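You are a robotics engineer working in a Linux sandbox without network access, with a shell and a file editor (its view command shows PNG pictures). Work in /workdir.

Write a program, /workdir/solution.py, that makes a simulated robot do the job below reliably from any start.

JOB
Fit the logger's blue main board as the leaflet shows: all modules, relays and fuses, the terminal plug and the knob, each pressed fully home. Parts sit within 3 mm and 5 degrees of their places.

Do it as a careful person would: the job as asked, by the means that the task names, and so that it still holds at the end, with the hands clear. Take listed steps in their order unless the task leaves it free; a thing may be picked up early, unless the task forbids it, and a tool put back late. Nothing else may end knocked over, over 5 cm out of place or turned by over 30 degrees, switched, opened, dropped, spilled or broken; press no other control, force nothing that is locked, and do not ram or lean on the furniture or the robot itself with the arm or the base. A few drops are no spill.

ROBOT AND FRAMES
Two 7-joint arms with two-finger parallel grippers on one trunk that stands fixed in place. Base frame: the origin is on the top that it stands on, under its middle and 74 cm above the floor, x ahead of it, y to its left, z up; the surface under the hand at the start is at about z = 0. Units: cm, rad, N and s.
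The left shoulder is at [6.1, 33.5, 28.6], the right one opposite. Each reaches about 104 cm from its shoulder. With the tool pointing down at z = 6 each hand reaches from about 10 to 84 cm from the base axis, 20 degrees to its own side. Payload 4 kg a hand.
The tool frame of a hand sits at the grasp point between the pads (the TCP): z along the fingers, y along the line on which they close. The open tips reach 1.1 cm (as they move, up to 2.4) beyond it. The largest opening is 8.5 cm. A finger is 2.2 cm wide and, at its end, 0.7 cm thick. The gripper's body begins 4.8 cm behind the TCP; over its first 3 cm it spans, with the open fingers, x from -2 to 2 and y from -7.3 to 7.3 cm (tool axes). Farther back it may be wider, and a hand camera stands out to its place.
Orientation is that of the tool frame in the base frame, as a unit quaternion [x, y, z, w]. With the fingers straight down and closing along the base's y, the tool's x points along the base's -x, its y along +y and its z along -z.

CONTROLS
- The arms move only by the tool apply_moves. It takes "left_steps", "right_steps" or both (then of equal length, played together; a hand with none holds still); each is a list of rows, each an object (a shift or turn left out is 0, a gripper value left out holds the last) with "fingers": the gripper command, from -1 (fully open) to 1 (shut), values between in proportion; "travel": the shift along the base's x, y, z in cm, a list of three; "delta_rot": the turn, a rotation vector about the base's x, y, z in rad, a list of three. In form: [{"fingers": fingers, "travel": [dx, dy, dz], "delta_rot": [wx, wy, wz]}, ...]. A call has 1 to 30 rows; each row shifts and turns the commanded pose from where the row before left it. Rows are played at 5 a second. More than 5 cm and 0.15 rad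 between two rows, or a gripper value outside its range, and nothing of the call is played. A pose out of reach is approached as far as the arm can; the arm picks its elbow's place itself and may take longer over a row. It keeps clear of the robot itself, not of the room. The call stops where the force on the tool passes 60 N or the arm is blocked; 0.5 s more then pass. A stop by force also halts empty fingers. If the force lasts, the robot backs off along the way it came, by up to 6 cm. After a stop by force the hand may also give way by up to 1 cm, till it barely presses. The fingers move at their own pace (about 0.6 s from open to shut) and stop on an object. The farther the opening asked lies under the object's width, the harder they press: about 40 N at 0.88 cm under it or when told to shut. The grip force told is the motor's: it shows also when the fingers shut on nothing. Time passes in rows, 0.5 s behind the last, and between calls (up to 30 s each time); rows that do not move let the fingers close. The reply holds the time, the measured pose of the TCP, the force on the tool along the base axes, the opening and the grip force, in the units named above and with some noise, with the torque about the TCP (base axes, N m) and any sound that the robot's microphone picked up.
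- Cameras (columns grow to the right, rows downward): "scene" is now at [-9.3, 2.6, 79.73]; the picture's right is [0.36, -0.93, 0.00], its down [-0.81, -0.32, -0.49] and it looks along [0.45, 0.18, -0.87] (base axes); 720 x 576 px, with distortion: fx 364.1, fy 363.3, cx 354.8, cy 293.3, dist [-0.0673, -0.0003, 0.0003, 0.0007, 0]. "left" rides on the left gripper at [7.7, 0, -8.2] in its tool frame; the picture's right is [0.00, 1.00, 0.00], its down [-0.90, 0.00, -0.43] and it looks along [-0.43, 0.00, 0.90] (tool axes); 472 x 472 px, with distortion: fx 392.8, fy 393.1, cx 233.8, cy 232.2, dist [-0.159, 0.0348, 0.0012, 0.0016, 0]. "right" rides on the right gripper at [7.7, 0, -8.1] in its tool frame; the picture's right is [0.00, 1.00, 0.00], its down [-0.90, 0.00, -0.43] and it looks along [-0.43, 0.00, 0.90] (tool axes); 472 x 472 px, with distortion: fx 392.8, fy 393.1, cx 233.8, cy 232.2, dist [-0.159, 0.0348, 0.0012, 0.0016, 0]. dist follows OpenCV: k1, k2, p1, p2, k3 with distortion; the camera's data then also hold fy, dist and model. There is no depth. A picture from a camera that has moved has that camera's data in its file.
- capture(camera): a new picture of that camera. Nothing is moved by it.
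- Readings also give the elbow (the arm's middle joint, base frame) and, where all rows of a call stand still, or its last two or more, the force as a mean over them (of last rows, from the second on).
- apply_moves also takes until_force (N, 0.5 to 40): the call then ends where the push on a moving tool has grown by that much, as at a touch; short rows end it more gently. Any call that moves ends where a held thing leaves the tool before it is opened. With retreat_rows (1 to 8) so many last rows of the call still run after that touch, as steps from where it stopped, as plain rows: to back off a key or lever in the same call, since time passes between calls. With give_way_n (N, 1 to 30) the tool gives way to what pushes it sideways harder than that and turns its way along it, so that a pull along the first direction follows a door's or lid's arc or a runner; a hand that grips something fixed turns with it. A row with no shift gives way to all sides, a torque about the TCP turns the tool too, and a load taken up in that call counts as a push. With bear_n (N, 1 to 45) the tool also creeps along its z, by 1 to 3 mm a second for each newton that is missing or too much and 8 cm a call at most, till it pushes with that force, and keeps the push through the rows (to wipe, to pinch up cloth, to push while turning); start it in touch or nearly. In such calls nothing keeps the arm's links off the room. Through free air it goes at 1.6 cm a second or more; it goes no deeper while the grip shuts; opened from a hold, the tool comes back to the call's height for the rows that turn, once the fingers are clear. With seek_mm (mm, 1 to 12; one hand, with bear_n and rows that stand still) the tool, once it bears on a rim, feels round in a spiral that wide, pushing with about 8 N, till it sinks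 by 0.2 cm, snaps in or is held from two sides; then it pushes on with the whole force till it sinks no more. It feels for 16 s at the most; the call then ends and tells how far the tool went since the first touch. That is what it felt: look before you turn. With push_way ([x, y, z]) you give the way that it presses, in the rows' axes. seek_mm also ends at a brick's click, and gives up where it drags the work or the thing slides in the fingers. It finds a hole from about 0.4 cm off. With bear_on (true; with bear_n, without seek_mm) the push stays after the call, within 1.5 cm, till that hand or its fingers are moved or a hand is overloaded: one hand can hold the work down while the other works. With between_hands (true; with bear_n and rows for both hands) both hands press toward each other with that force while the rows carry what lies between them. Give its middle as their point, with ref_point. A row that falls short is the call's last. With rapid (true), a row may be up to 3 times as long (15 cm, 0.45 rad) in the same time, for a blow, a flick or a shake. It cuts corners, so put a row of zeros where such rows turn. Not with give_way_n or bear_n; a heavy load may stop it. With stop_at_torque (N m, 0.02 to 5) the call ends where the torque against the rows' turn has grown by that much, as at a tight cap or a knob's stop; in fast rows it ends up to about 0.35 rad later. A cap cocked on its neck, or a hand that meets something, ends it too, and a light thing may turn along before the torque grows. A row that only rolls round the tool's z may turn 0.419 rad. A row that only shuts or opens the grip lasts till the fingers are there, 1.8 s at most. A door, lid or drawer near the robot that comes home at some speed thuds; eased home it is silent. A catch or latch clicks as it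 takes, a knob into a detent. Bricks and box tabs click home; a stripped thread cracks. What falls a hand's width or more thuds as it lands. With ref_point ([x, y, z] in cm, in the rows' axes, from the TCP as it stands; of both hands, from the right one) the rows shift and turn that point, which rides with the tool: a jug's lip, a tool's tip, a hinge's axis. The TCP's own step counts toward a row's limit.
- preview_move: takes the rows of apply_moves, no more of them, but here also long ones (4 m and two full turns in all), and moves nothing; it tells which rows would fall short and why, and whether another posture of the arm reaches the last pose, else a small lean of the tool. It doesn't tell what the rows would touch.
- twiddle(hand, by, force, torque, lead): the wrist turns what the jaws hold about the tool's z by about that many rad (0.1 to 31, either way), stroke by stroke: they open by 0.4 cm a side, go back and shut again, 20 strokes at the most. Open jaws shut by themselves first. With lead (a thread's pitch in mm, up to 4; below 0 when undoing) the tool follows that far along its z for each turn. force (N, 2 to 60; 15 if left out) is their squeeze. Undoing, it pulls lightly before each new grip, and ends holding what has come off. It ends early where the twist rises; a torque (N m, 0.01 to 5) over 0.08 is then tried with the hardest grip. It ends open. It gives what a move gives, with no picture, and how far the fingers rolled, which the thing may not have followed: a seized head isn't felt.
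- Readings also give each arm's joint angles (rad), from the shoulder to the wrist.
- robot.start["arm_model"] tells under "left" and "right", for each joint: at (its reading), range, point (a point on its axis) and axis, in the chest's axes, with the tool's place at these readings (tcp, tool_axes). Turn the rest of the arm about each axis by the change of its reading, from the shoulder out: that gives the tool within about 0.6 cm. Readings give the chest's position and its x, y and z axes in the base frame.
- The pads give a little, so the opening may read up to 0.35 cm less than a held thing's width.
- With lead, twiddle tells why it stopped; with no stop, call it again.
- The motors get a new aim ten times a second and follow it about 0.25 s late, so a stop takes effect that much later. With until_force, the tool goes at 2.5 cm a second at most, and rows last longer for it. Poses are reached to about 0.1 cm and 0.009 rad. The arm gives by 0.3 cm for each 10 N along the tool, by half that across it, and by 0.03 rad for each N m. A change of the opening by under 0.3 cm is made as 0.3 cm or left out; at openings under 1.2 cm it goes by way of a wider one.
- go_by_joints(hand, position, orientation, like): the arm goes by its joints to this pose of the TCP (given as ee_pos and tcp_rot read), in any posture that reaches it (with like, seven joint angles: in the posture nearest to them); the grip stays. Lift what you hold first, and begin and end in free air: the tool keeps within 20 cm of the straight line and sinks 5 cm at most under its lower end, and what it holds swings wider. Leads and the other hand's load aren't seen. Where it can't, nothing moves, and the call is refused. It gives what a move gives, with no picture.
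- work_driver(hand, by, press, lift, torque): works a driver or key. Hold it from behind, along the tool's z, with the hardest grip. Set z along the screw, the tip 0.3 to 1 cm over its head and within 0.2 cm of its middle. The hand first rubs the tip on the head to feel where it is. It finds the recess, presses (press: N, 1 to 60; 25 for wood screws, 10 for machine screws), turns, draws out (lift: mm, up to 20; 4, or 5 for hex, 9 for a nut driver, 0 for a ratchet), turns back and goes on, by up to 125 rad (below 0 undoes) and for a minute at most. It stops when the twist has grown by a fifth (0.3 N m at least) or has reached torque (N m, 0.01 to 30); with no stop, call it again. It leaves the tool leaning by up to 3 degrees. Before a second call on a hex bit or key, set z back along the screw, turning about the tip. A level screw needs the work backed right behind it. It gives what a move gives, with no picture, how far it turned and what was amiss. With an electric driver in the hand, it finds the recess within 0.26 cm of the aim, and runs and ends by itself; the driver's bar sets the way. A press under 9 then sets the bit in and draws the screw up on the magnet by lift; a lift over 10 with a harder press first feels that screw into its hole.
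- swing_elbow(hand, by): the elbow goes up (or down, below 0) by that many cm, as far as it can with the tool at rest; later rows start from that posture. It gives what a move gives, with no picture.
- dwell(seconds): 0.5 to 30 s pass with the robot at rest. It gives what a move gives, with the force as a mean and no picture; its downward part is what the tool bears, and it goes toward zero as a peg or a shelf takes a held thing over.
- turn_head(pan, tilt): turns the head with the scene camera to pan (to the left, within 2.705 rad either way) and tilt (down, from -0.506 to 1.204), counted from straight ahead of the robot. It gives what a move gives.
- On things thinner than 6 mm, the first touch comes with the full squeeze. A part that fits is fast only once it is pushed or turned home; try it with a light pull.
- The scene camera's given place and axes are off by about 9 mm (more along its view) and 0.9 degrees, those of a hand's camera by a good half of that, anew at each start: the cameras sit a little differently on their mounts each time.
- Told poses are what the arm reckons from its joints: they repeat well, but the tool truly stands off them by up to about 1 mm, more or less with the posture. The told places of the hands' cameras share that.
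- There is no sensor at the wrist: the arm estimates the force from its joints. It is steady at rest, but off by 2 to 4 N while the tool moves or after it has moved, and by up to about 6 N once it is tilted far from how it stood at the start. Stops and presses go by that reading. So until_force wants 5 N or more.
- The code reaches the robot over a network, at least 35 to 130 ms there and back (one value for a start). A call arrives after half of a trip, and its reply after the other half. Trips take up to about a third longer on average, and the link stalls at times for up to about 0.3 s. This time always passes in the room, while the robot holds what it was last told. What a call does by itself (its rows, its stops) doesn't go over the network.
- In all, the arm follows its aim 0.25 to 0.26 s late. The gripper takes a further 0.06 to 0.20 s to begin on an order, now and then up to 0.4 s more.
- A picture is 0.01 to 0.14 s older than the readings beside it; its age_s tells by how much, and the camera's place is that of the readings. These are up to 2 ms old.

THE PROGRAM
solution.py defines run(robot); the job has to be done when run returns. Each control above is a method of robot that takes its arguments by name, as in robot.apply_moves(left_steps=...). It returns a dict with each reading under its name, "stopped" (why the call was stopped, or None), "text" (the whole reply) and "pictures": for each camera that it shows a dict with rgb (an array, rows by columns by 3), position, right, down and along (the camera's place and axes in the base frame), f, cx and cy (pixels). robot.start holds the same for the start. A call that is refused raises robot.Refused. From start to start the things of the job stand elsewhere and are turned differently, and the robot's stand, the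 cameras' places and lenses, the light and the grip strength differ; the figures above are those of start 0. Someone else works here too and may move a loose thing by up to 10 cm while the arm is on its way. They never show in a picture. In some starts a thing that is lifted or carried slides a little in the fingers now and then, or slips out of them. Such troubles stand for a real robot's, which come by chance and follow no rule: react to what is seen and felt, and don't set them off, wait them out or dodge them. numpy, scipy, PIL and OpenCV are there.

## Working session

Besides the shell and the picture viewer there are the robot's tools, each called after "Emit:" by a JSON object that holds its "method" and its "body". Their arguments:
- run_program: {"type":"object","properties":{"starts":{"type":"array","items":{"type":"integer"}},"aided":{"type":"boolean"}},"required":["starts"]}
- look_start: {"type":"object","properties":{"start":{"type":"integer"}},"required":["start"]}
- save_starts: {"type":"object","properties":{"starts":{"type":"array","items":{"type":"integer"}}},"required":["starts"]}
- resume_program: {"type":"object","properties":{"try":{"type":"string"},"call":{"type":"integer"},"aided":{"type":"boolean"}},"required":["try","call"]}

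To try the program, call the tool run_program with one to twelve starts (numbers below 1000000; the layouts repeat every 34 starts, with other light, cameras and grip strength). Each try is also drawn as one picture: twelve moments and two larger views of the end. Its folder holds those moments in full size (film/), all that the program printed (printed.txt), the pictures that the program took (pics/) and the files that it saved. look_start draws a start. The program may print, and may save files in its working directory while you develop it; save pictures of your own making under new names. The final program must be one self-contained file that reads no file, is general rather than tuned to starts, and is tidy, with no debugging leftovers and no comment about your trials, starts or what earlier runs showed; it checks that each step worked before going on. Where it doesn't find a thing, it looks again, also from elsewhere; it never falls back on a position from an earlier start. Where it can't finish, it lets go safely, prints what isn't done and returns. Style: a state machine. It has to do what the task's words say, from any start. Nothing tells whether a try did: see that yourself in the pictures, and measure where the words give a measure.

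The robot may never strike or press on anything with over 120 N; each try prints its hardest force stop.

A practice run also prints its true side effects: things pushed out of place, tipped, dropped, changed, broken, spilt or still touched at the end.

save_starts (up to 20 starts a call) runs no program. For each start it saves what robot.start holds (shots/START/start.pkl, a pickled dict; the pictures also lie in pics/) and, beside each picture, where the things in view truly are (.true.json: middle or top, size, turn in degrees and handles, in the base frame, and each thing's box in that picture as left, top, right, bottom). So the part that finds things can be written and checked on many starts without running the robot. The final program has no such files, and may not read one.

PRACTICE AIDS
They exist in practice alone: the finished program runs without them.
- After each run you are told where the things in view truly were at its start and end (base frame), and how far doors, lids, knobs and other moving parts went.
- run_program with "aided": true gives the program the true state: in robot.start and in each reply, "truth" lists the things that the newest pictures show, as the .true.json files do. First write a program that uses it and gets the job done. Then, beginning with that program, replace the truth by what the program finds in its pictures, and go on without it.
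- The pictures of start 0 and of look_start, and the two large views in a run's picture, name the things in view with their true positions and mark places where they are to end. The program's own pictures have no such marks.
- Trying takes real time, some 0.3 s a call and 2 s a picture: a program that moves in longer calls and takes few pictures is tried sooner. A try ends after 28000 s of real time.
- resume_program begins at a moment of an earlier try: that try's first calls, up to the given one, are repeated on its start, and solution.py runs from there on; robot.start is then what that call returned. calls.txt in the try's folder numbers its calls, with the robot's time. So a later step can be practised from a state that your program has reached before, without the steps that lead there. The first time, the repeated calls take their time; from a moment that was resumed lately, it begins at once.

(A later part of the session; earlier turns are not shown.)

```bash
cd /workdir; cat src/50_world.py
```

```text
# ---------------------------------------------------------------------------- what is where

TABLE_TOP = Boxes.of([(-200, 200, -200, 200, -20, 0)])
SURE, LIKELY = 0.58, 0.4    # scores of sightings
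NEAR_BOARD = looseness(np.eye(4), (0.3, 0.3, 0.1), (0.004, 0.004, 0.02))
STILL_THERE = looseness(np.eye(4), (0.2, 0.2, 0.07), (0.001, 0.001, 0.1))
STILL_PROPPED = looseness(np.eye(4), (0.15, 0.15, 0.15), (0.01, 0.01, 0.03))


@dataclass(eq=False)
class Station:
    """A pose in which a part rests: on the "table", "propped" up, or at a socket of the "board"."""
    place: np.ndarray
    where: str = "table"
    cost: float = 0.0
    socket: np.ndarray = None


@dataclass(eq=False)
class Thing:
    """A thing at a place; lead is how sure it is that it doesn't lie the other way round."""
    kind: Kind
    place: np.ndarray
    where: str = "table"
    checked: bool = False
    lead: float = 0.0

    @property
    def middle(self):
        return carry(self.place, self.kind.model.middle)

    @property
    def solid(self):
        return self.kind.model.solid.moved(self.place)

    @property
    def bite(self):
        """How much deeper the tips go round a flat thing, so as not to ride over it; their squeeze lifts it as much."""
        return 0.12 if self.middle[2] < 0.4 else 0.0

    def overlaps(self, other, depth):
        return self.solid.clearance(np.eye(4)[None], other.solid)[0] < -depth


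def resting(kind, place):
    """The nearest pose in which a thing rests on the table, if it is near enough to be that; else None."""
    up, middle = place[2, :3], carry(place, kind.model.middle)
    side = kind.nearest_side(up)
    if kind.rolls:
        place = place @ flat_pose(0, 0, heading(up) - heading(side))
        up = place[2, :3]
    laid = kind.model.laid(lifting(place[:3, :3] @ side) @ place[:3, :3], *middle[:2])
    slant, lift = np.arccos(min(side @ up, 1)), middle[2] - carry(laid, kind.model.middle)[2]
    return laid if slant < 0.04 + 0.16 / kind.model.radius and lift < 0.45 else None


class World:
    """The room, the board with the steps that are fitted, the loose things, and where looking may pay."""

    def __init__(self):
        self.table = self.leaflet = self.board = self.overview = None
        self.walls, self.felt, self.loose, self.fitted = Boxes(), Boxes(), [], set()
        self.leaflet_margin, self.changes = 3.5, []
        self.interest = np.zeros(CELLS.shape[:2], np.float32)

    def seat(self, step):
        return self.board @ SEATS[step]

    def assembly(self):
        """The board and what is fitted on it."""
        board = [] if self.board is None else [Thing(BOARD_KIND, self.board)]
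        return board + [Thing(KINDS[STEPS[step][0]], self.seat(step)) for step in sorted(self.fitted)]

    def things(self, without=None):
        return self.assembly() + [thing for thing in self.loose if thing is not without]

    def of_kind(self, kind):
        return [thing for thing in self.loose if thing.kind is kind]

    def wanted(self):
        """The kinds that should lie about, each as many times as it should."""
        return [KINDS["stand"], *(KINDS[name] for step, (name, _, _) in enumerate(STEPS) if step not in self.fitted)]

    def missing(self):
        return [kind for kind in dict.fromkeys(self.wanted()) if len(self.of_kind(kind)) < self.wanted().count(kind)]

    def leaflet_box(self, margin):
        return Boxes() if self.leaflet is None else LEAFLET.moved(self.leaflet).grown(margin)

    def obstacles(self, without=None):
        return Boxes.join([TABLE_TOP, MAST, self.walls, self.felt, self.leaflet_box(self.leaflet_margin),
                           *(thing.solid for thing in self.things(without))])

    def note_obstacle(self, point):
        self.felt = Boxes.join([self.felt, Boxes.of([(-0.5, 0.5, -0.5, 0.5, 0, 0.5)]).moved(flat_pose(*point[:2], 0))])

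    def goals(self, step):
        return [Station(self.seat(step) @ twin, "board", 0, SEATS[step] @ twin) for twin in KINDS[STEPS[step][0]].twins]

    def seen(self, picture, leaflet=True):
        """The pixels that show the table top or things on it."""
        hidden = np.zeros(picture.size[::-1], np.uint8)
        paint_boxes(hidden, picture, Boxes.join([picture.blind, self.leaflet_box(0.8) if leaflet else Boxes()]), 1)
        paint_balls(hidden, picture, picture.limbs, 1)
        return (hidden == 0) & self.table.mask(picture, 1.0)

    def masked(self, picture, without=None):
        """The picture without what the known things hide."""
        return picture.behind(*(thing.solid for thing in self.things(without)))

    def evidence(self, picture, without=None):
        return Evidence(picture, self.seen(picture), self.things(without))

    def place_leaflet(self, picture, lead=12):
        seen = self.seen(picture.behind(BOARD.hull.grown(0.7).moved(self.board)), leaflet=False)
        self.leaflet = find_leaflet(picture, seen, self.table, self.board, self.leaflet, lead)

    def place_board(self, picture):
        """Looks for the board all over a picture; returns the sighting if it is there."""
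        evidence = Evidence(picture, self.seen(picture, leaflet=False))
        found = [search([evidence], BOARD_KIND, point, ON_TABLE) for point in evidence.seeds(BOARD_KIND, DECK, 2)]
        best = max(found, key=lambda sighting: sighting.merit, default=None)
        if best is None or best.gain < 300:
            return None
        self.board = best.place
        return best

    def note_spots(self, pictures):
        """Makes what the head camera can't explain worth a look, and in a lesser way what it can't see."""
        views = [self.evidence(picture) for picture in pictures]
        strange = np.max([lookup(view.picture, cv2.erode(view.strange, np.ones((2, 2), np.uint8)), CELLS + 0.7 * EZ)
                          for view in views], axis=0)
        hidden = ~np.any([lookup(view.picture, view.seen, CELLS) for view in views], axis=0)
        near = np.linalg.norm(CELLS - self.board[:3, 3], axis=2) < 52
        free = Boxes.join([MAST, self.leaflet_box(0.5)]).distance(CELLS).min(1).reshape(hidden.shape) > 0
        self.interest = ((strange.clip(0, 1) * (0.1 + near) + 0.02 * hidden * near + 0.001 + 0.002 * near)
                         * free * (self.table.inset(CELLS) > 3)).astype(np.float32)

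    def note_changes(self, picture):
        """Compares a head picture with the last one: what has turned up unexplained is worth a look."""
        before, fitted = self.overview or (picture, self.fitted)
        self.overview = picture, set(self.fitted)
        known = np.zeros(picture.size[::-1], np.uint8)
        newly = [Thing(KINDS[STEPS[step][0]], self.seat(step)) for step in self.fitted - fitted]
        paint_boxes(known, picture, Boxes.join(thing.solid.grown(0.6) for thing in self.loose + newly), 1)
        change = (np.abs(picture.smooth - before.smooth) / (np.minimum(picture.smooth, before.smooth) + 40)).max(2)
        fresh = ((cv2.blur(change, (3, 3)) > 0.25) & ~mat_mask(picture) & (known == 0)
                 & self.seen(picture) & self.seen(before))
        count, _, stats, middles = cv2.connectedComponentsWithStats(widened(fresh, 1).astype(np.uint8))
        for index in np.argsort(stats[1:count, cv2.CC_STAT_AREA]) + 1:
            if 30 < stats[index, cv2.CC_STAT_AREA] < 1500:
                point = picture.on_plane(middles[index], SOCKET_TOP)[0]
                self.changes.insert(0, point if self.on_board(point) else picture.on_plane(middles[index], 0.8)[0])
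                self.hint(self.changes[0], 3, 2.0)

    def hint(self, point, reach, worth=0.1):
        self.interest += worth * (np.linalg.norm((CELLS - point)[..., :2], axis=2) < reach)

    def best_spot(self, least):
        """The point of the table most worth a look, unless none is worth the least."""
        worth = cv2.GaussianBlur(self.interest, (0, 0), 6) * 226
        return CELLS[np.unravel_index(worth.argmax(), worth.shape)] if worth.max() > least else None

    def tick_off(self, point, picture=None):
        self.interest[np.linalg.norm(CELLS - point, axis=2) < 9] *= 0.3
        if picture is not None:
            inner = cv2.erode(self.seen(picture).astype(np.uint8), np.ones((41, 41), np.uint8), borderValue=0)
            self.interest[(lookup(picture, inner, CELLS) > 0) & (np.linalg.norm(CELLS - picture.eye, axis=2) < 45)] = 0

    def forget(self, thing):
        if thing in self.loose:
            self.loose.remove(thing)

    def plain(self, picture, point):
        """Whether a picture looks down on a point from near enough to judge what lies there."""
        way = picture.eye - point
        return np.linalg.norm(way) < 48 and unit(way)[2] > 0.55 and picture.shows(point, 8)[0]

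    def recheck(self, view, busy):
        """Forgets the loose things that are gone from a view and corrects the others; returns the doubted ones."""
        doubted = []
        for thing in [thing for thing in self.loose if thing is not busy and self.plain(view.picture, thing.middle)]:
            if view.judge(thing.kind, thing.place).in_view > 0.95:
                sighting = examine([view], thing.kind, thing.place, ON_TABLE)
                if sighting.quality < 0 and sighting.fit.support < 0.45:
                    self.forget(thing)
                    self.hint(thing.middle, 11)
                elif sighting.score > SURE and not thing.checked:
                    thing.place = sighting.place
                elif sighting.score < LIKELY and not thing.checked:
                    doubted.append(thing)
        return doubted

    def observe(self, picture, busy=None):
        """Checks the loose things in a picture, but for a busy one, and adds new ones, which may oust doubted ones."""
        seen, board = self.seen(picture), BOARD.hull.moved(self.board)
        doubted = self.recheck(Evidence(picture, seen, self.assembly()), busy)
        evidence = Evidence(picture, seen, [thing for thing in self.things() if thing not in doubted])
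        found = [search([evidence], kind, point, ON_TABLE) for kind in dict.fromkeys(self.wanted())
                 for point in evidence.seeds(kind, 0.8, 3) if self.plain(picture, point) and board.distance(point) > 0]
        missing, unsure = self.missing(), []
        for sighting in sorted(found, key=lambda sighting: -sighting.merit * (1 + 0.3 * (sighting.kind in missing))):
            thing = Thing(sighting.kind, sighting.place)
            rivals = [other for other in self.things() + unsure if thing.overlaps(other, 0.25)]
            if sighting.score > SURE and all(rival in doubted for rival in rivals):
                self.loose = [other for other in self.loose if other not in rivals] + [thing]
            elif sighting.score > LIKELY and not rivals:
                unsure.append(thing)

    def on_board(self, point):
        return BOARD.hull.moved(self.board).distance(point)[0, 0] < 1.5

    def suspects(self, picture, kind, anywhere):
        """Points in a picture where a kind of part may lie although it doesn't show as lying flat on the table."""
        self.changes = [point for point in self.changes if not any(
            np.linalg.norm(point - thing.middle) < thing.kind.model.radius for thing in self.loose)]
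        coloured = [point for point in self.evidence(picture).seeds(kind, 1.2, 3, 1.0)
                    if anywhere or not (self.on_board(point) or self.leaflet_box(2.0).distance(point).min() < 0)]
        return [point for point in self.changes + coloured if self.plain(picture, point)]

    def confirm(self, part, picture):
        """Whether a part is still in its place; the place is then made to suit this picture."""
        view = self.evidence(picture, part)
        sighting = examine([view], part.kind, part.place, STILL_THERE if part.where == "table" else STILL_PROPPED)
        quality = view.judge(part.kind, sighting.place).quality
        if sighting.fit.support < 0.5 and (quality < 0 or sighting.fit.support + quality < 0.45):
            return False
        part.place = sighting.place
        return True

    def settle(self, part, step, pictures):
        """Tells what a measured part rests on."""
        part.checked, part.where, laid = True, "propped", resting(part.kind, part.place)
        part.place = raised(part.place, max(-part.solid.bottom(), 0))
        if laid is not None:
            flat = Thing(part.kind, fit_pose(pictures, part.kind.model, laid, ON_TABLE, (4, 3, 2, 2)).place)
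            if not any(flat.overlaps(other, 0.2) for other in self.things(part)):
                part.place, part.where = flat.place, "table"
        for station in self.goals(step):
            off = difference(part.place, station.place, station.place[:3, 3])
            if np.hypot(*off[:2]) < 0.3 and off[2] < part.kind.lead - 0.25 and np.linalg.norm(off[3:]) < 0.27:
                part.where = station.where

    def sight_board(self, picture):
        """The board's pose as a close picture shows it, or None; a board that has shifted is followed."""
        picture = picture.behind(*(thing.solid.grown(0.1) for thing in self.loose))
        model = assembled(frozenset(self.fitted))
        fit = fit_pose([picture], model, self.board, NEAR_BOARD, (7, 4, 3, 2))
        if fit.support < 0.5:
            fit = max((fit_pose([picture], model, self.board @ flat_pose(x, y, 0), NEAR_BOARD, (10, 7, 4, 3, 2))
                       for x in (-0.6, 0, 0.6) for y in (-0.6, 0, 0.6)), key=lambda fit: fit.support)
        if fit.support < 0.42 or fit.count < 50:
            return None
        if np.abs(carry(fit.place, BOARD.low) - carry(self.board, BOARD.low))[:2].max() > 0.25:
            self.board = flattened(fit.place)
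        return fit.place

    def register(self, picture):
        """Makes a close picture's camera suit the board's place; tells whether the board shows there."""
        shown = self.sight_board(picture)
        if shown is not None:
            picture.pose = self.board @ inverse(shown) @ picture.pose
        return shown is not None

    def height_over_seat(self, step, picture, part=None):
        """How far above its home a slanting picture shows a step's part in its socket, or None if it isn't there."""
        kind, seat = KINDS[STEPS[step][0]], self.seat(step)
        others = [thing for thing in self.things(part) if not np.allclose(thing.place, seat)]
        view = Evidence(picture.behind(BOARD.solid.moved(self.board).grown(-0.1), *(t.solid for t in others[1:])),
                        self.seen(picture), others)
        prior = looseness(seat, (0.02, 0.02, 0.5), (0.03, 0.03, 0.02))
        found = [examine([view], kind, raised(seat, share * kind.lead), prior, backdrop=None) for share in (0, 0.5, 1)]
        best = max(found, key=lambda sighting: sighting.fit.support)
        there = best.fit.support > 0.5 and best.fit.count > 25 and best.gain > -0.8 * kind.model.radius ** 2
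        return (best.place - seat)[2, 3] if there else None

    def measure(self, part, pictures):
        """Fits a part freely in several pictures; returns the sighting, and its lead over the part's double."""
        kind, views = part.kind, [self.evidence(picture, part) for picture in pictures]
        sighting = examine(views, kind, part.place, ANYWHERE)
        if sighting.score < 0.7:
            points = [min(view.seeds(kind, part.middle[2], 3), key=lambda point: np.linalg.norm(point - part.middle),
                          default=part.middle) for view in views]
            eyes = np.array([picture.eye for picture in pictures])
            other = search(views, kind, crossing(eyes, unit(points - eyes)), ANYWHERE)
            sighting = max(sighting, other, key=lambda sighting: sighting.merit)
        if kind.double is None:
            return sighting, np.inf
        double = examine(views, kind, sighting.place @ kind.double, ANYWHERE)
        lead = lead_over_double(views, kind, sighting.place, double.place)
        for sign, found in ((1, sighting), (-1, double)):
            lead += sign * part.lead * (np.linalg.norm(difference(found.place, part.place)[3:]) < 0.6)
        return (sighting, lead) if lead > 0 else (double, -lead)
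```

View /workdir/viz/a.png

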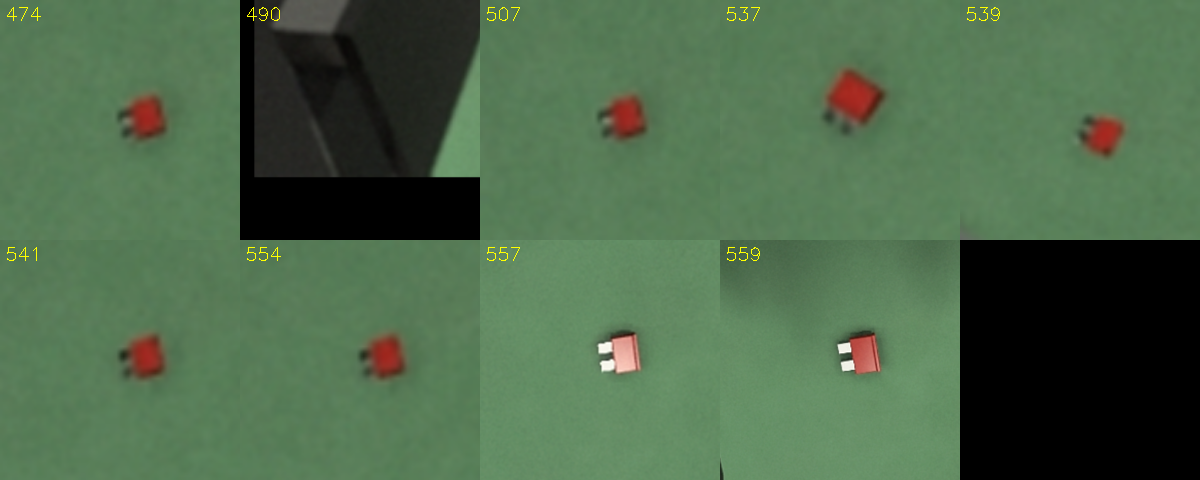

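```bash
cd /workdir; cat /tmp/v.py; cat dev/replay.py; ls runs | tail -20; cat src/35_search.py
```

```text
import sys;sys.path.insert(0,'/workdir/dev')
from replay import *
log=readlog('38_18');first=376
job,name=job_at('38_18',474,'find',log=log)
P=np.array([39.7,25.5,0.2])
print('interest at fuse',job.world.interest[np.linalg.norm(CELLS-P,axis=2)<1.5].max())
ims=[]
for k,(n,kw,o) in enumerate(log):
    if n=='capture' and 470<k+first<560:
        p=pic_at(job,log,k+first,first);u=p.project(P)
        vis=p.shows(P)[0];print(k+first,kw['camera'],u.round(),vis,job.world.plain(p,P),'dist %.0f'%np.linalg.norm(p.eye-P))
        if p.inside(u): ims.append(cv2.resize(draw(p,(),2,(P,6)),(240,240)));cv2.putText(ims[-1],str(k+first),(5,20),0,.6,(255,255,0))
while len(ims)%5: ims.append(ims[0]*0)
cv2.imwrite('/workdir/viz/a.png',np.vstack([np.hstack(ims[i:i+5]) for i in range(0,len(ims),5)])[...,::-1])
"""replay.py RUN CALL [STATE]: runs the Job from a checkpoint on the recorded replies"""
import sys,glob;sys.path.insert(0,'/workdir/dev')
from devrun import *
import devrun
from mont import mont
def folder(n): return glob.glob('/workdir/runs/%03d_*'%int(n) if '_' not in str(n) else '/workdir/runs/%03d_start%s'%(int(n.split('_')[0]),n.split('_')[1]))[0]
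def readlog(n):
    f=open(folder(n)+'/log.pkl','rb');out=[]
    while True:
        try: out.append(pickle.load(f))
        except EOFError: return out
class Diverged(BaseException): pass
class Fake:
    class Refused(Exception): pass
    def __init__(s,log,n,stop=1e9): s.log=log;s.n=n;s.start=log[0][2];s.stop=stop
    def __getattr__(s,name):
        def f(**kw):
            s.n+=1
            if s.n>=len(s.log) or s.n>s.stop or s.log[s.n][0]!=name: raise Diverged(s.n,name)
            if isinstance(s.log[s.n][2],str): raise s.Refused(s.log[s.n][2])
            return s.log[s.n][2]
        return f
def job_at(run,call,state=None,stop=1e9,log=None):
    cks=checkpoints(folder(run));n,name,pics,b=[c for c in cks if c[0]<=call and state in(None,c[1])][-1]
    r=Rec(Fake(log or readlog(run),n-cks[0][0],stop-cks[0][0]),False);r.n=n;r.pics=pics;job=loadck(b,r);J[0]=job
    for k,v in World().__dict__.items(): job.world.__dict__.setdefault(k,v)
    return job,name
PICS=[]
after(Rig,'picture',lambda r,*a:PICS.append(r))
def play(run,call,stop=1e9,state=None,log=None):
    job,name=job_at(run,call,state,stop,log)
    if name!='survey': job.survey=getattr(job,name)
    try: job.run()
    except Diverged as e: print('diverged',e)
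    return job
if os.path.exists('/workdir/viz/a.png'): os.remove('/workdir/viz/a.png')
def pic_at(job,log,call,first=0):
    """the Picture of a logged capture, and the rig set to that moment"""
    k=call-first;job.rig.reply=next(o for n,kw,o in log[k::-1] if isinstance(o,dict) and 'left_width' in o);job.rig.robot.r.n=k-1
    return job.rig.picture(log[k][1]['camera'])
def draw(pic,items=(),S=1,crop=None):
    im=cv2.resize(np.clip(pic.rgb,0,255).astype(np.uint8),None,fx=S,fy=S,interpolation=cv2.INTER_CUBIC)
    for m,P,col in items:
        pts=carry(P,m.points);v=(m.boxes.moved(P).grown(-.003).entry(pic.eye,pts-pic.eye).min(1)>1)&pic.shows(pts)
        for p in pic.project(pts[v]): cv2.circle(im,tuple(np.round(((p+.5)*S-.5)*8).astype(int)),4,col,-1,8,3)
    if crop is not None:
        c=(pic.project(np.asarray(crop[0],float))*S).astype(int);h=int(crop[1]*pic.scale(crop[0])*S);im=np.pad(im,((h,h),(h,h),(0,0)));c=np.clip(c,0,pic.size*S);im=im[c[1]:c[1]+2*h,c[0]:c[0]+2*h]
    return im
if __name__=='__main__': play(sys.argv[1],int(sys.argv[2]),int(sys.argv[3]) if len(sys.argv)>3 else 1e9)
032_start23
032_start24
032_start25
033_start17
034_start26
034_start27
034_start28
034_start29
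035_start30
035_start32
035_start33
036_start42
036_start45
036_start46
036_start48
037_start18
037_start20
037_start21
037_start26
038_start18
# ---------------------------------------------------------------------------- finding things by colour and shape

CODE_LOW, CODE_STEP, CODE_SHAPE = np.array([-1.7, -1.9, 2.0]), np.array([0.045, 0.045, 0.125]), (84, 80, 32)
TELLING = 3.0
BOX_RIM = np.array([p for p in itertools.product((-1, -0.5, 0, 0.5, 1), repeat=3) if np.sum(np.abs(p) == 1) >= 2])


def colour_codes(rgb):
    """Cells of a table over two hues and the brightness."""
    red, green, blue = np.moveaxis(np.maximum(rgb, 0) + 8, -1, 0)
    place = np.log(np.stack([red / green, blue / green, (red + green + blue) / 3], -1))
    cells = np.rint((place - CODE_LOW) / CODE_STEP).astype(int)
    return np.ravel_multi_index(tuple(np.moveaxis(cells, -1, 0)), CODE_SHAPE, mode="clip")


@lru_cache(None)
def misfit_table(paint):
    """How badly each colour suits a paint that may lie in shade, catch light from the mat or shine."""
    if PAINTS[paint] == "mat":
        looks = [(0.5, 1.5, [0], [0], 0.0), (0.25, 2.0, [0, 6], [0, 0.5], 0.7), (0.04, 0.25, [0], [0, 0.5, 1], 2.0)]
    else:
        brightest = 2.3 if PAINTS[paint] == "steel" else 1.35
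        looks = [(0.3, brightest, [0, 5, 10], [0, 0.5], 0.0), (0.1, 2.3, [0, 10, 20, 35], [0, 0.5, 1], 1.5)]
    if PAINTS[paint] in GLOSSY_PAINTS:
        looks.append((0.7, 1.35, [40, 50, 60, 75, 90, 110, 140], [0], 2.0))
    mirrored = PALETTE[PAINTS.index("board")] if PAINTS[paint] == "mirror" else PALETTE[paint]
    colours = np.unique(np.linspace(PALETTE[paint], mirrored, 20), axis=0)
    table = np.full(CODE_SHAPE, 6.0, np.float32)
    for darkest, brightest, hazes, tints, rarity in looks:
        free = np.ones(CODE_SHAPE, bool)
        shades = np.geomspace(darkest, brightest, 60)[:, None, None] * colours
        for haze, tint in itertools.product(hazes, tints):
            free.flat[colour_codes(shades * (1 - tint * np.array([0.16, 0, 0.18])) + haze)] = False
        table = np.minimum(table, 0.5 * distance_transform_edt(free, 0.5) ** 2 + rarity)
    return table.astype(np.float32).ravel()


def paint_boxes(image, picture, boxes, values):
    """Draws boxes in their order."""
    rims = boxes.middle[:, None] + (BOX_RIM * boxes.half[:, None]) @ boxes.axes.transpose(0, 2, 1)
    for pixels, value in zip(picture.project(rims), np.broadcast_to(values, len(boxes))):
        pixels = pixels[pixels[:, 0] > -999]
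        if len(pixels) > 2:
            cv2.fillConvexPoly(image, cv2.convexHull(np.rint(pixels * 8).astype(np.int32)), int(value), shift=3)


def paint_balls(image, picture, balls, value):
    for ball in balls:
        way = ball[:3] - picture.eye
        if np.linalg.norm(way) > 1.05 * ball[3] and unit(way) @ picture.pose[:3, 2] > 0.2:
            ring = np.array([level(angle) for angle in np.arange(12) * np.pi / 6]) @ lifting(unit(way))
            pixels = picture.project(ball[:3] + ring * ball[3] * 1.1)
            cv2.fillConvexPoly(image, cv2.convexHull(np.rint(pixels[pixels[:, 0] > -999]).astype(np.int32)), value)


def lookup(picture, image, points):
    """An image's values where points show in the picture, and 0 for points outside it."""
    pixels = np.rint(picture.project(points)).astype(int)
    column, row = np.moveaxis(np.clip(pixels, 0, picture.size - 1), -1, 0)
    return image[row, column] * picture.inside(pixels)


def widened(mask, pixels):
    return cv2.dilate(mask.astype(np.uint8), np.ones((2 * int(pixels) + 1,) * 2, np.uint8)) > 0


class Evidence:
    """Pixel by pixel, how much better a paint explains a picture than the mat and the known things do."""

    def __init__(self, picture, seen, known=()):
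        self.picture, self.seen, self.codes, self.maps = picture, seen, colour_codes(picture.smooth), {}
        labels = np.zeros(seen.shape, np.uint8)
        if known:
            boxes = Boxes.join(thing.kind.model.boxes.moved(thing.place) for thing in known)
            paints = np.concatenate([thing.kind.model.paints for thing in known])
            order = np.argsort(boxes.corners()[:, :, 2].max(1), kind="stable")
            paint_boxes(labels, picture, boxes[order], paints[order])
        self.backdrop = np.full(seen.shape, 6.0, np.float32)
        for paint in np.unique(labels):
            there = widened(labels == paint, 2 + 0.15 * picture.scale(picture.on_plane(picture.centre)[0]))
            self.backdrop[there] = np.minimum(self.backdrop[there], misfit_table(paint)[self.codes[there]])
        self.strange = np.clip(self.backdrop - 2.5, 0, TELLING) * seen

    def of(self, paint):
        if paint not in self.maps:
            self.maps[paint] = np.clip(self.backdrop - misfit_table(paint)[self.codes], -TELLING, TELLING) * self.seen
        return self.maps[paint]

    def of_any(self, paints):
        return np.max([self.of(paint) for paint in paints], axis=0).clip(0)

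    def seeds(self, kind, height, count, least=0.5):
        """Where the colours of a kind gather: points at a height."""
        picture = self.picture
        blur = 0.3 * kind.model.radius * picture.scale(picture.on_plane(picture.centre, height)[0])
        heat = cv2.GaussianBlur(self.of_any(kind.telling), (0, 0), max(blur, 1.0))
        for _ in range(count):
            _, top, _, pixel = cv2.minMaxLoc(heat)
            if top < least:
                return
            cv2.circle(heat, pixel, int(3.5 * blur) + 2, 0, -1)
            yield picture.on_plane(np.array(pixel, float), height)[0]

    def judge(self, kind, place):
        """The evidence that a thing at this place explains (cm2), and how well it fills its outline and no more."""
        model, picture = kind.model, self.picture
        middle = carry(place, model.middle)
        scale = picture.scale(middle)
        reach = 1.3 * (model.radius + 0.7) * scale
        step = max(1, int(reach / 45))
        steps = np.arange(-reach, reach, step)
        pixels = np.rint(picture.project(middle) + np.stack(np.meshgrid(steps, steps), -1)).astype(int)
        paints = model.hits(place, picture.eye, picture.rays(pixels))[0].reshape(pixels.shape[:2])
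        at = tuple(np.moveaxis(np.clip(pixels, 0, picture.size - 1)[..., ::-1], -1, 0))
        inside, seen = paints >= 0, picture.inside(pixels) & self.seen[at]
        if not (inside & seen).any():
            return Verdict(0.0, -1.0, 0.0)
        gain = sum(self.of(paint)[at][seen & (paints == paint)].sum() for paint in model.palette)
        ring = widened(inside, 0.6 * scale / step + 2) & ~widened(inside, 0.15 * scale / step + 1)
        spill = np.where(seen, self.strange[at], 0.5)[ring].mean()
        return Verdict(gain * (step / scale) ** 2, (gain / (inside & seen).sum() - 2 * spill) / TELLING,
                       seen[inside].mean())


@dataclass
class Verdict:
    gain: float
    quality: float
    in_view: float


class Patch:
    """The evidence round a point on a coarse grid, against which a model is tried in many rotations."""

    def __init__(self, evidence, model, point, cells, slack):
        self.picture, self.model, self.point = evidence.picture, model, point
        self.step = max(1.0, model.radius * self.picture.scale(point) / cells)
        self.centre, self.paints = self.picture.project(point), model.palette
        self.rays = self.picture.rays(self.grid(int(1.25 * cells)))
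        self.shifts = self.grid(slack).reshape(-1, 2)
        area, side = self.grid(int(1.25 * cells) + slack).astype(np.float32), 2 * int(1.25 * cells) + 1
        maps = np.stack([cv2.remap(cv2.blur(evidence.of(paint), (int(self.step / 2) * 2 + 1,) * 2), area, None,
                                   cv2.INTER_LINEAR) for paint in self.paints], -1)
        self.windows = sliding_window_view(maps, (side, side), (0, 1)).reshape(len(self.shifts), -1)

    def grid(self, count):
        steps = np.arange(-count, count + 1) * self.step
        return self.centre + np.stack(np.meshgrid(steps, steps), -1)

    def match(self, rotations):
        """For each rotation the best score and the ray on which the model's middle then lies."""
        places = [self.model.placed(rotation, self.point) for rotation in rotations]
        stencils = [(self.model.hits(place, self.picture.eye, self.rays)[0] == self.paints[:, None]).ravel()
                    for place in places]
        scores = np.array(stencils, np.float32) @ self.windows.T * (self.step / self.picture.scale(self.point)) ** 2
        return scores.max(1), unit(self.picture.rays(self.shifts[scores.argmax(1)]))


def crossing(eyes, rays):
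    """The point nearest to several lines of sight."""
    across = np.eye(3) - rays[:, :, None] * rays[:, None]
    return np.linalg.solve(across.sum(0), np.einsum("nij,nj->i", across, eyes))


def guesses(views, kind, ups, point, count):
    """Likely poses near a point: lying on the table if there is one view, anywhere if there are more."""
    model, eyes = kind.model, np.array([view.picture.eye for view in views])

    def best(patches, rotations):
        scores, rays = zip(*(patch.match(rotations) for patch in patches))
        scores, rays = np.sum(scores, 0), np.array(rays)
        for index in np.argsort(-scores):
            if len(views) > 1:
                yield model.placed(rotations[index], crossing(eyes, rays[:, index]))
            else:
                height, ray = carry(model.laid(rotations[index], 0, 0), model.middle)[2], rays[0, index]
                yield model.laid(rotations[index], *(eyes[0] + ray * (height - eyes[0, 2]) / ray[2])[:2])

    rotations = [turn(EZ * yaw) @ lifting(up) for up in ups for yaw in np.arange(20) * np.pi / 10]
    chosen = []
    for place in best([Patch(view, model, point, 11, 9) for view in views], rotations):
        if all(np.sum((place @ twin * other)[:3, :3]) < 2.7 for other in chosen for twin in kind.twins):
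            chosen.append(place)
        if len(chosen) == count:
            break
    axes = np.eye(3) if len(views) > 1 else [EZ]
    for place in chosen:
        for angle in (0.13, 0.08, 0.04) if len(views) > 1 else (0.11, 0.04):
            patches = [Patch(view, model, carry(place, model.middle), 18, 4) for view in views]
            place = next(best(patches, [turn(np.dot(signs, axes) * angle) @ place[:3, :3]
                                        for signs in itertools.product((0, -1, 1), repeat=len(axes))]))
        yield place


ON_TABLE = looseness(np.eye(4), (0.5, 0.5, 0.01), (0.001, 0.001, 0.2))
ANYWHERE = looseness(np.eye(4), (0.4, 0.4, 0.4), (0.2, 0.2, 0.2))
ALL_SIDES = np.array([level(2.4 * k) * np.sqrt(1 - z * z) + z * EZ for k, z in enumerate(np.linspace(-0.98, 0.98, 50))])


@dataclass
class Sighting:
    kind: Kind
    fit: Fit
    gain: float
    quality: float

    @property
    def place(self):
        return self.fit.place

    @property
    def merit(self):
        return self.gain * (0.5 + self.fit.support) + 0.05 * self.fit.surplus(0.4)

    @property
    def score(self):
        """How well colours and edges agree with the model, up to 1."""
        return min((self.quality + self.fit.support) / 2, self.quality + 0.25)


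def examine(views, kind, place, prior, reach=0.25, backdrop="mat"):
    """Fits a kind of thing near a place and judges the outcome."""
    pictures = [view.picture for view in views]
    widest = max(3.0, reach * pictures[0].scale(place[:3, 3]))
    fit = fit_pose(pictures, kind.model, place, prior, (widest, 0.6 * widest + 0.8, 2.5, 2), backdrop)
    verdicts = [view.judge(kind, fit.place) for view in views]
    if kind.model.solid.moved(fit.place).bottom() < -0.7 and kind is not BOARD_KIND:
        return Sighting(kind, fit, 0.0, -1.0)
    whole = max(verdict.in_view for verdict in verdicts) > 0.6
    quality = np.average([verdict.quality for verdict in verdicts], weights=[v.in_view + 1e-6 for v in verdicts])
    return Sighting(kind, fit, sum(verdict.gain for verdict in verdicts), quality if whole else -1.0)


def search(views, kind, point, prior, reach=0.25):
    """The best sighting of a kind near a point, resting on the table (one view) or in any pose (more views)."""
    ups, count = (kind.sides, 4) if len(views) == 1 else ([*kind.sides, *ALL_SIDES], 6)
    found = [examine(views, kind, place, prior, reach) for place in guesses(views, kind, ups, point, count)]
    return max(found, key=lambda seen: seen.merit)


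def fit_gripped(picture, model, tool, place):
    """Fits a part that the pads have just closed on; returns its pose and the model as this picture shows it."""
    prior = looseness(tool, (0.03, 0.1, 0.03), (0.02, 0.003, 0.02))
    prior[2, 2] += 0.02 ** -2
    fit = fit_pose([picture], model, place, prior, (7, 5, 3, 2), None)
    return fit, model.as_seen(measure_edges(picture, model, fit.place, 3, None))


def fit_held(picture, model, tool, place):
    """Follows a part between the pads: where it was, unless the picture agrees clearly better with a slide."""
    def fit(start, spread, swing, reaches):
        prior = looseness(tool, (spread, 0.1, spread), (0.01, swing, 0.01))
        return fit_pose([picture], model, start, prior, reaches, None)

    near = fit(place, 0.015, 0.003, (5, 3, 2))
    if near.support > 0.85 or len(model.points) < 40:
        return near
    middle = carry(place, model.middle)
    across = np.cross(unit(middle - picture.eye), tool[:3, 1])
    starts = [nudge(np.r_[across * shift, tool[:3, 1] * swing], middle) @ place
              for shift in np.linspace(-0.8, 0.8, 9) for swing in (-0.15, 0, 0.15)]
    rough = sorted((fit(start, 0.2, 0.05, (5, 3)) for start in starts), key=lambda found: -found.count)
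    far = max((fit(found.place, 0.2, 0.05, (3, 2, 2)) for found in rough[:4]), key=lambda found: found.count)
    return far if far.support > max(near.support + 0.15, 0.55) and far.count > near.count else near


def fit_watched(pictures, model, own_model, tool, place, before):
    """Fits a part between the pads in the hand's own picture, which leaves its distance open, and one from the side.

    It counts as turned from how it lay before only so far as the pictures agree clearly better with that.
    """
    def fit(start, swing):
        prior = looseness(tool, (0.2, 0.1, 0.2), (0.01, swing, 0.01))
        return fit_pose(pictures, model, start, prior, (5, 3, 2, 2), None, own_model)

    def merit(found):
        return found.surplus(0.6) - 8 * np.linalg.norm(difference(found.place, place, middle) * (1, 1, 1, 4, 4, 4))

    middle = carry(place, model.middle)
    along = unit(middle - pictures[0].eye)
    starts = [nudge(np.r_[along * shift, tool[:3, 1] * swing], middle) @ place
              for shift in (0, -0.3, 0.3, -0.6, 0.6) for swing in (0, -0.17, 0.17)]
    steady, turned = fit(before, 0.003), max((fit(start, 0.07) for start in starts), key=merit)
    share = np.clip((turned.support - steady.support) / 0.15, 0, 1)
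    return replace(turned if share else steady,
                   place=nudge(share * difference(turned.place, steady.place, middle), middle) @ steady.place)


def differing(model, places, eye, cells=48):
    """Points round a model, the area that each stands for, and the paints seen there for each of its places."""
    middle = carry(places[0], model.middle)
    steps = np.linspace(-model.radius, model.radius, cells)
    points = middle + np.stack(np.meshgrid(steps, steps, [0]), -1).reshape(-1, 3) @ lifting(unit(eye - middle))
    return points, (steps[1] - steps[0]) ** 2, [model.hits(place, eye, points - eye)[0] for place in places]


def telling_apart(kind, place, eye):
    """How different a thing and its double look from a point."""
    _, area, (own, other) = differing(kind.model, (place, place @ kind.double), eye)
    return area * np.linalg.norm(PALETTE[own.clip(0)] - PALETTE[other.clip(0)], axis=1).clip(0, 120).sum() / 120


def preference(view, kind, place):
    """How much better a view's colours suit a place than its double, where the two differ (cm2)."""
    picture = view.picture
    points, area, paints = differing(kind.model, (place, place @ kind.double), picture.eye, 120)
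    telling = (paints[0] != paints[1]) & lookup(picture, view.seen, points) & picture.shows(points)
    codes, backdrop = (lookup(picture, image, points[telling]) for image in (view.codes, view.backdrop))
    misfits = [np.array([misfit_table(paint)[code] if paint >= 0 else behind
                         for paint, code, behind in zip(shown[telling], codes, backdrop)]) for shown in paints]
    return area * np.clip(misfits[1] - misfits[0], -TELLING, TELLING).sum()


def solder_preference(view, kind, place):
    """The same for the upright display, from the lengths of its two rows of solder dots."""
    picture, (spacing, long, short), total = view.picture, KEYS["display"], 0.0
    along = np.arange(-3.3, 3.3, 0.04)
    zones = [np.abs(along) < short / 2 - 0.1, np.abs(np.abs(along) - (long + short) / 4) < (long - short) / 4 - 0.12,
             np.abs(along) > long / 2 + 0.25]
    for side in (1, -1):
        points = carry(place, [[(x, side * spacing + y, CARD_TOP + 0.03) for x in along] for y in (0, -0.07, 0.07)])
        free = kind.model.boxes.moved(place).entry(picture.eye, points[0] - picture.eye).min(1) > 1
        if (free & picture.shows(points[0])).mean() > 0.95:
            red = picture.sample(picture.project(points))[..., 0].max(0)
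            dotted, doubtful, bare = (red[zone].mean() for zone in zones)
            total += side * np.clip(doubtful - (dotted + bare) / 2, -abs(dotted - bare), abs(dotted - bare)) / 6
    return total


def lead_over_double(views, kind, place, double):
    """How much better the views suit a fitted place than its double, which is fitted too; 1 is a clear lead."""
    judge = solder_preference if kind is KINDS["display"] and place[2, 2] > 0.8 else preference
    return sum(judge(view, kind, place) - judge(view, kind, double) for view in views) / 2
```

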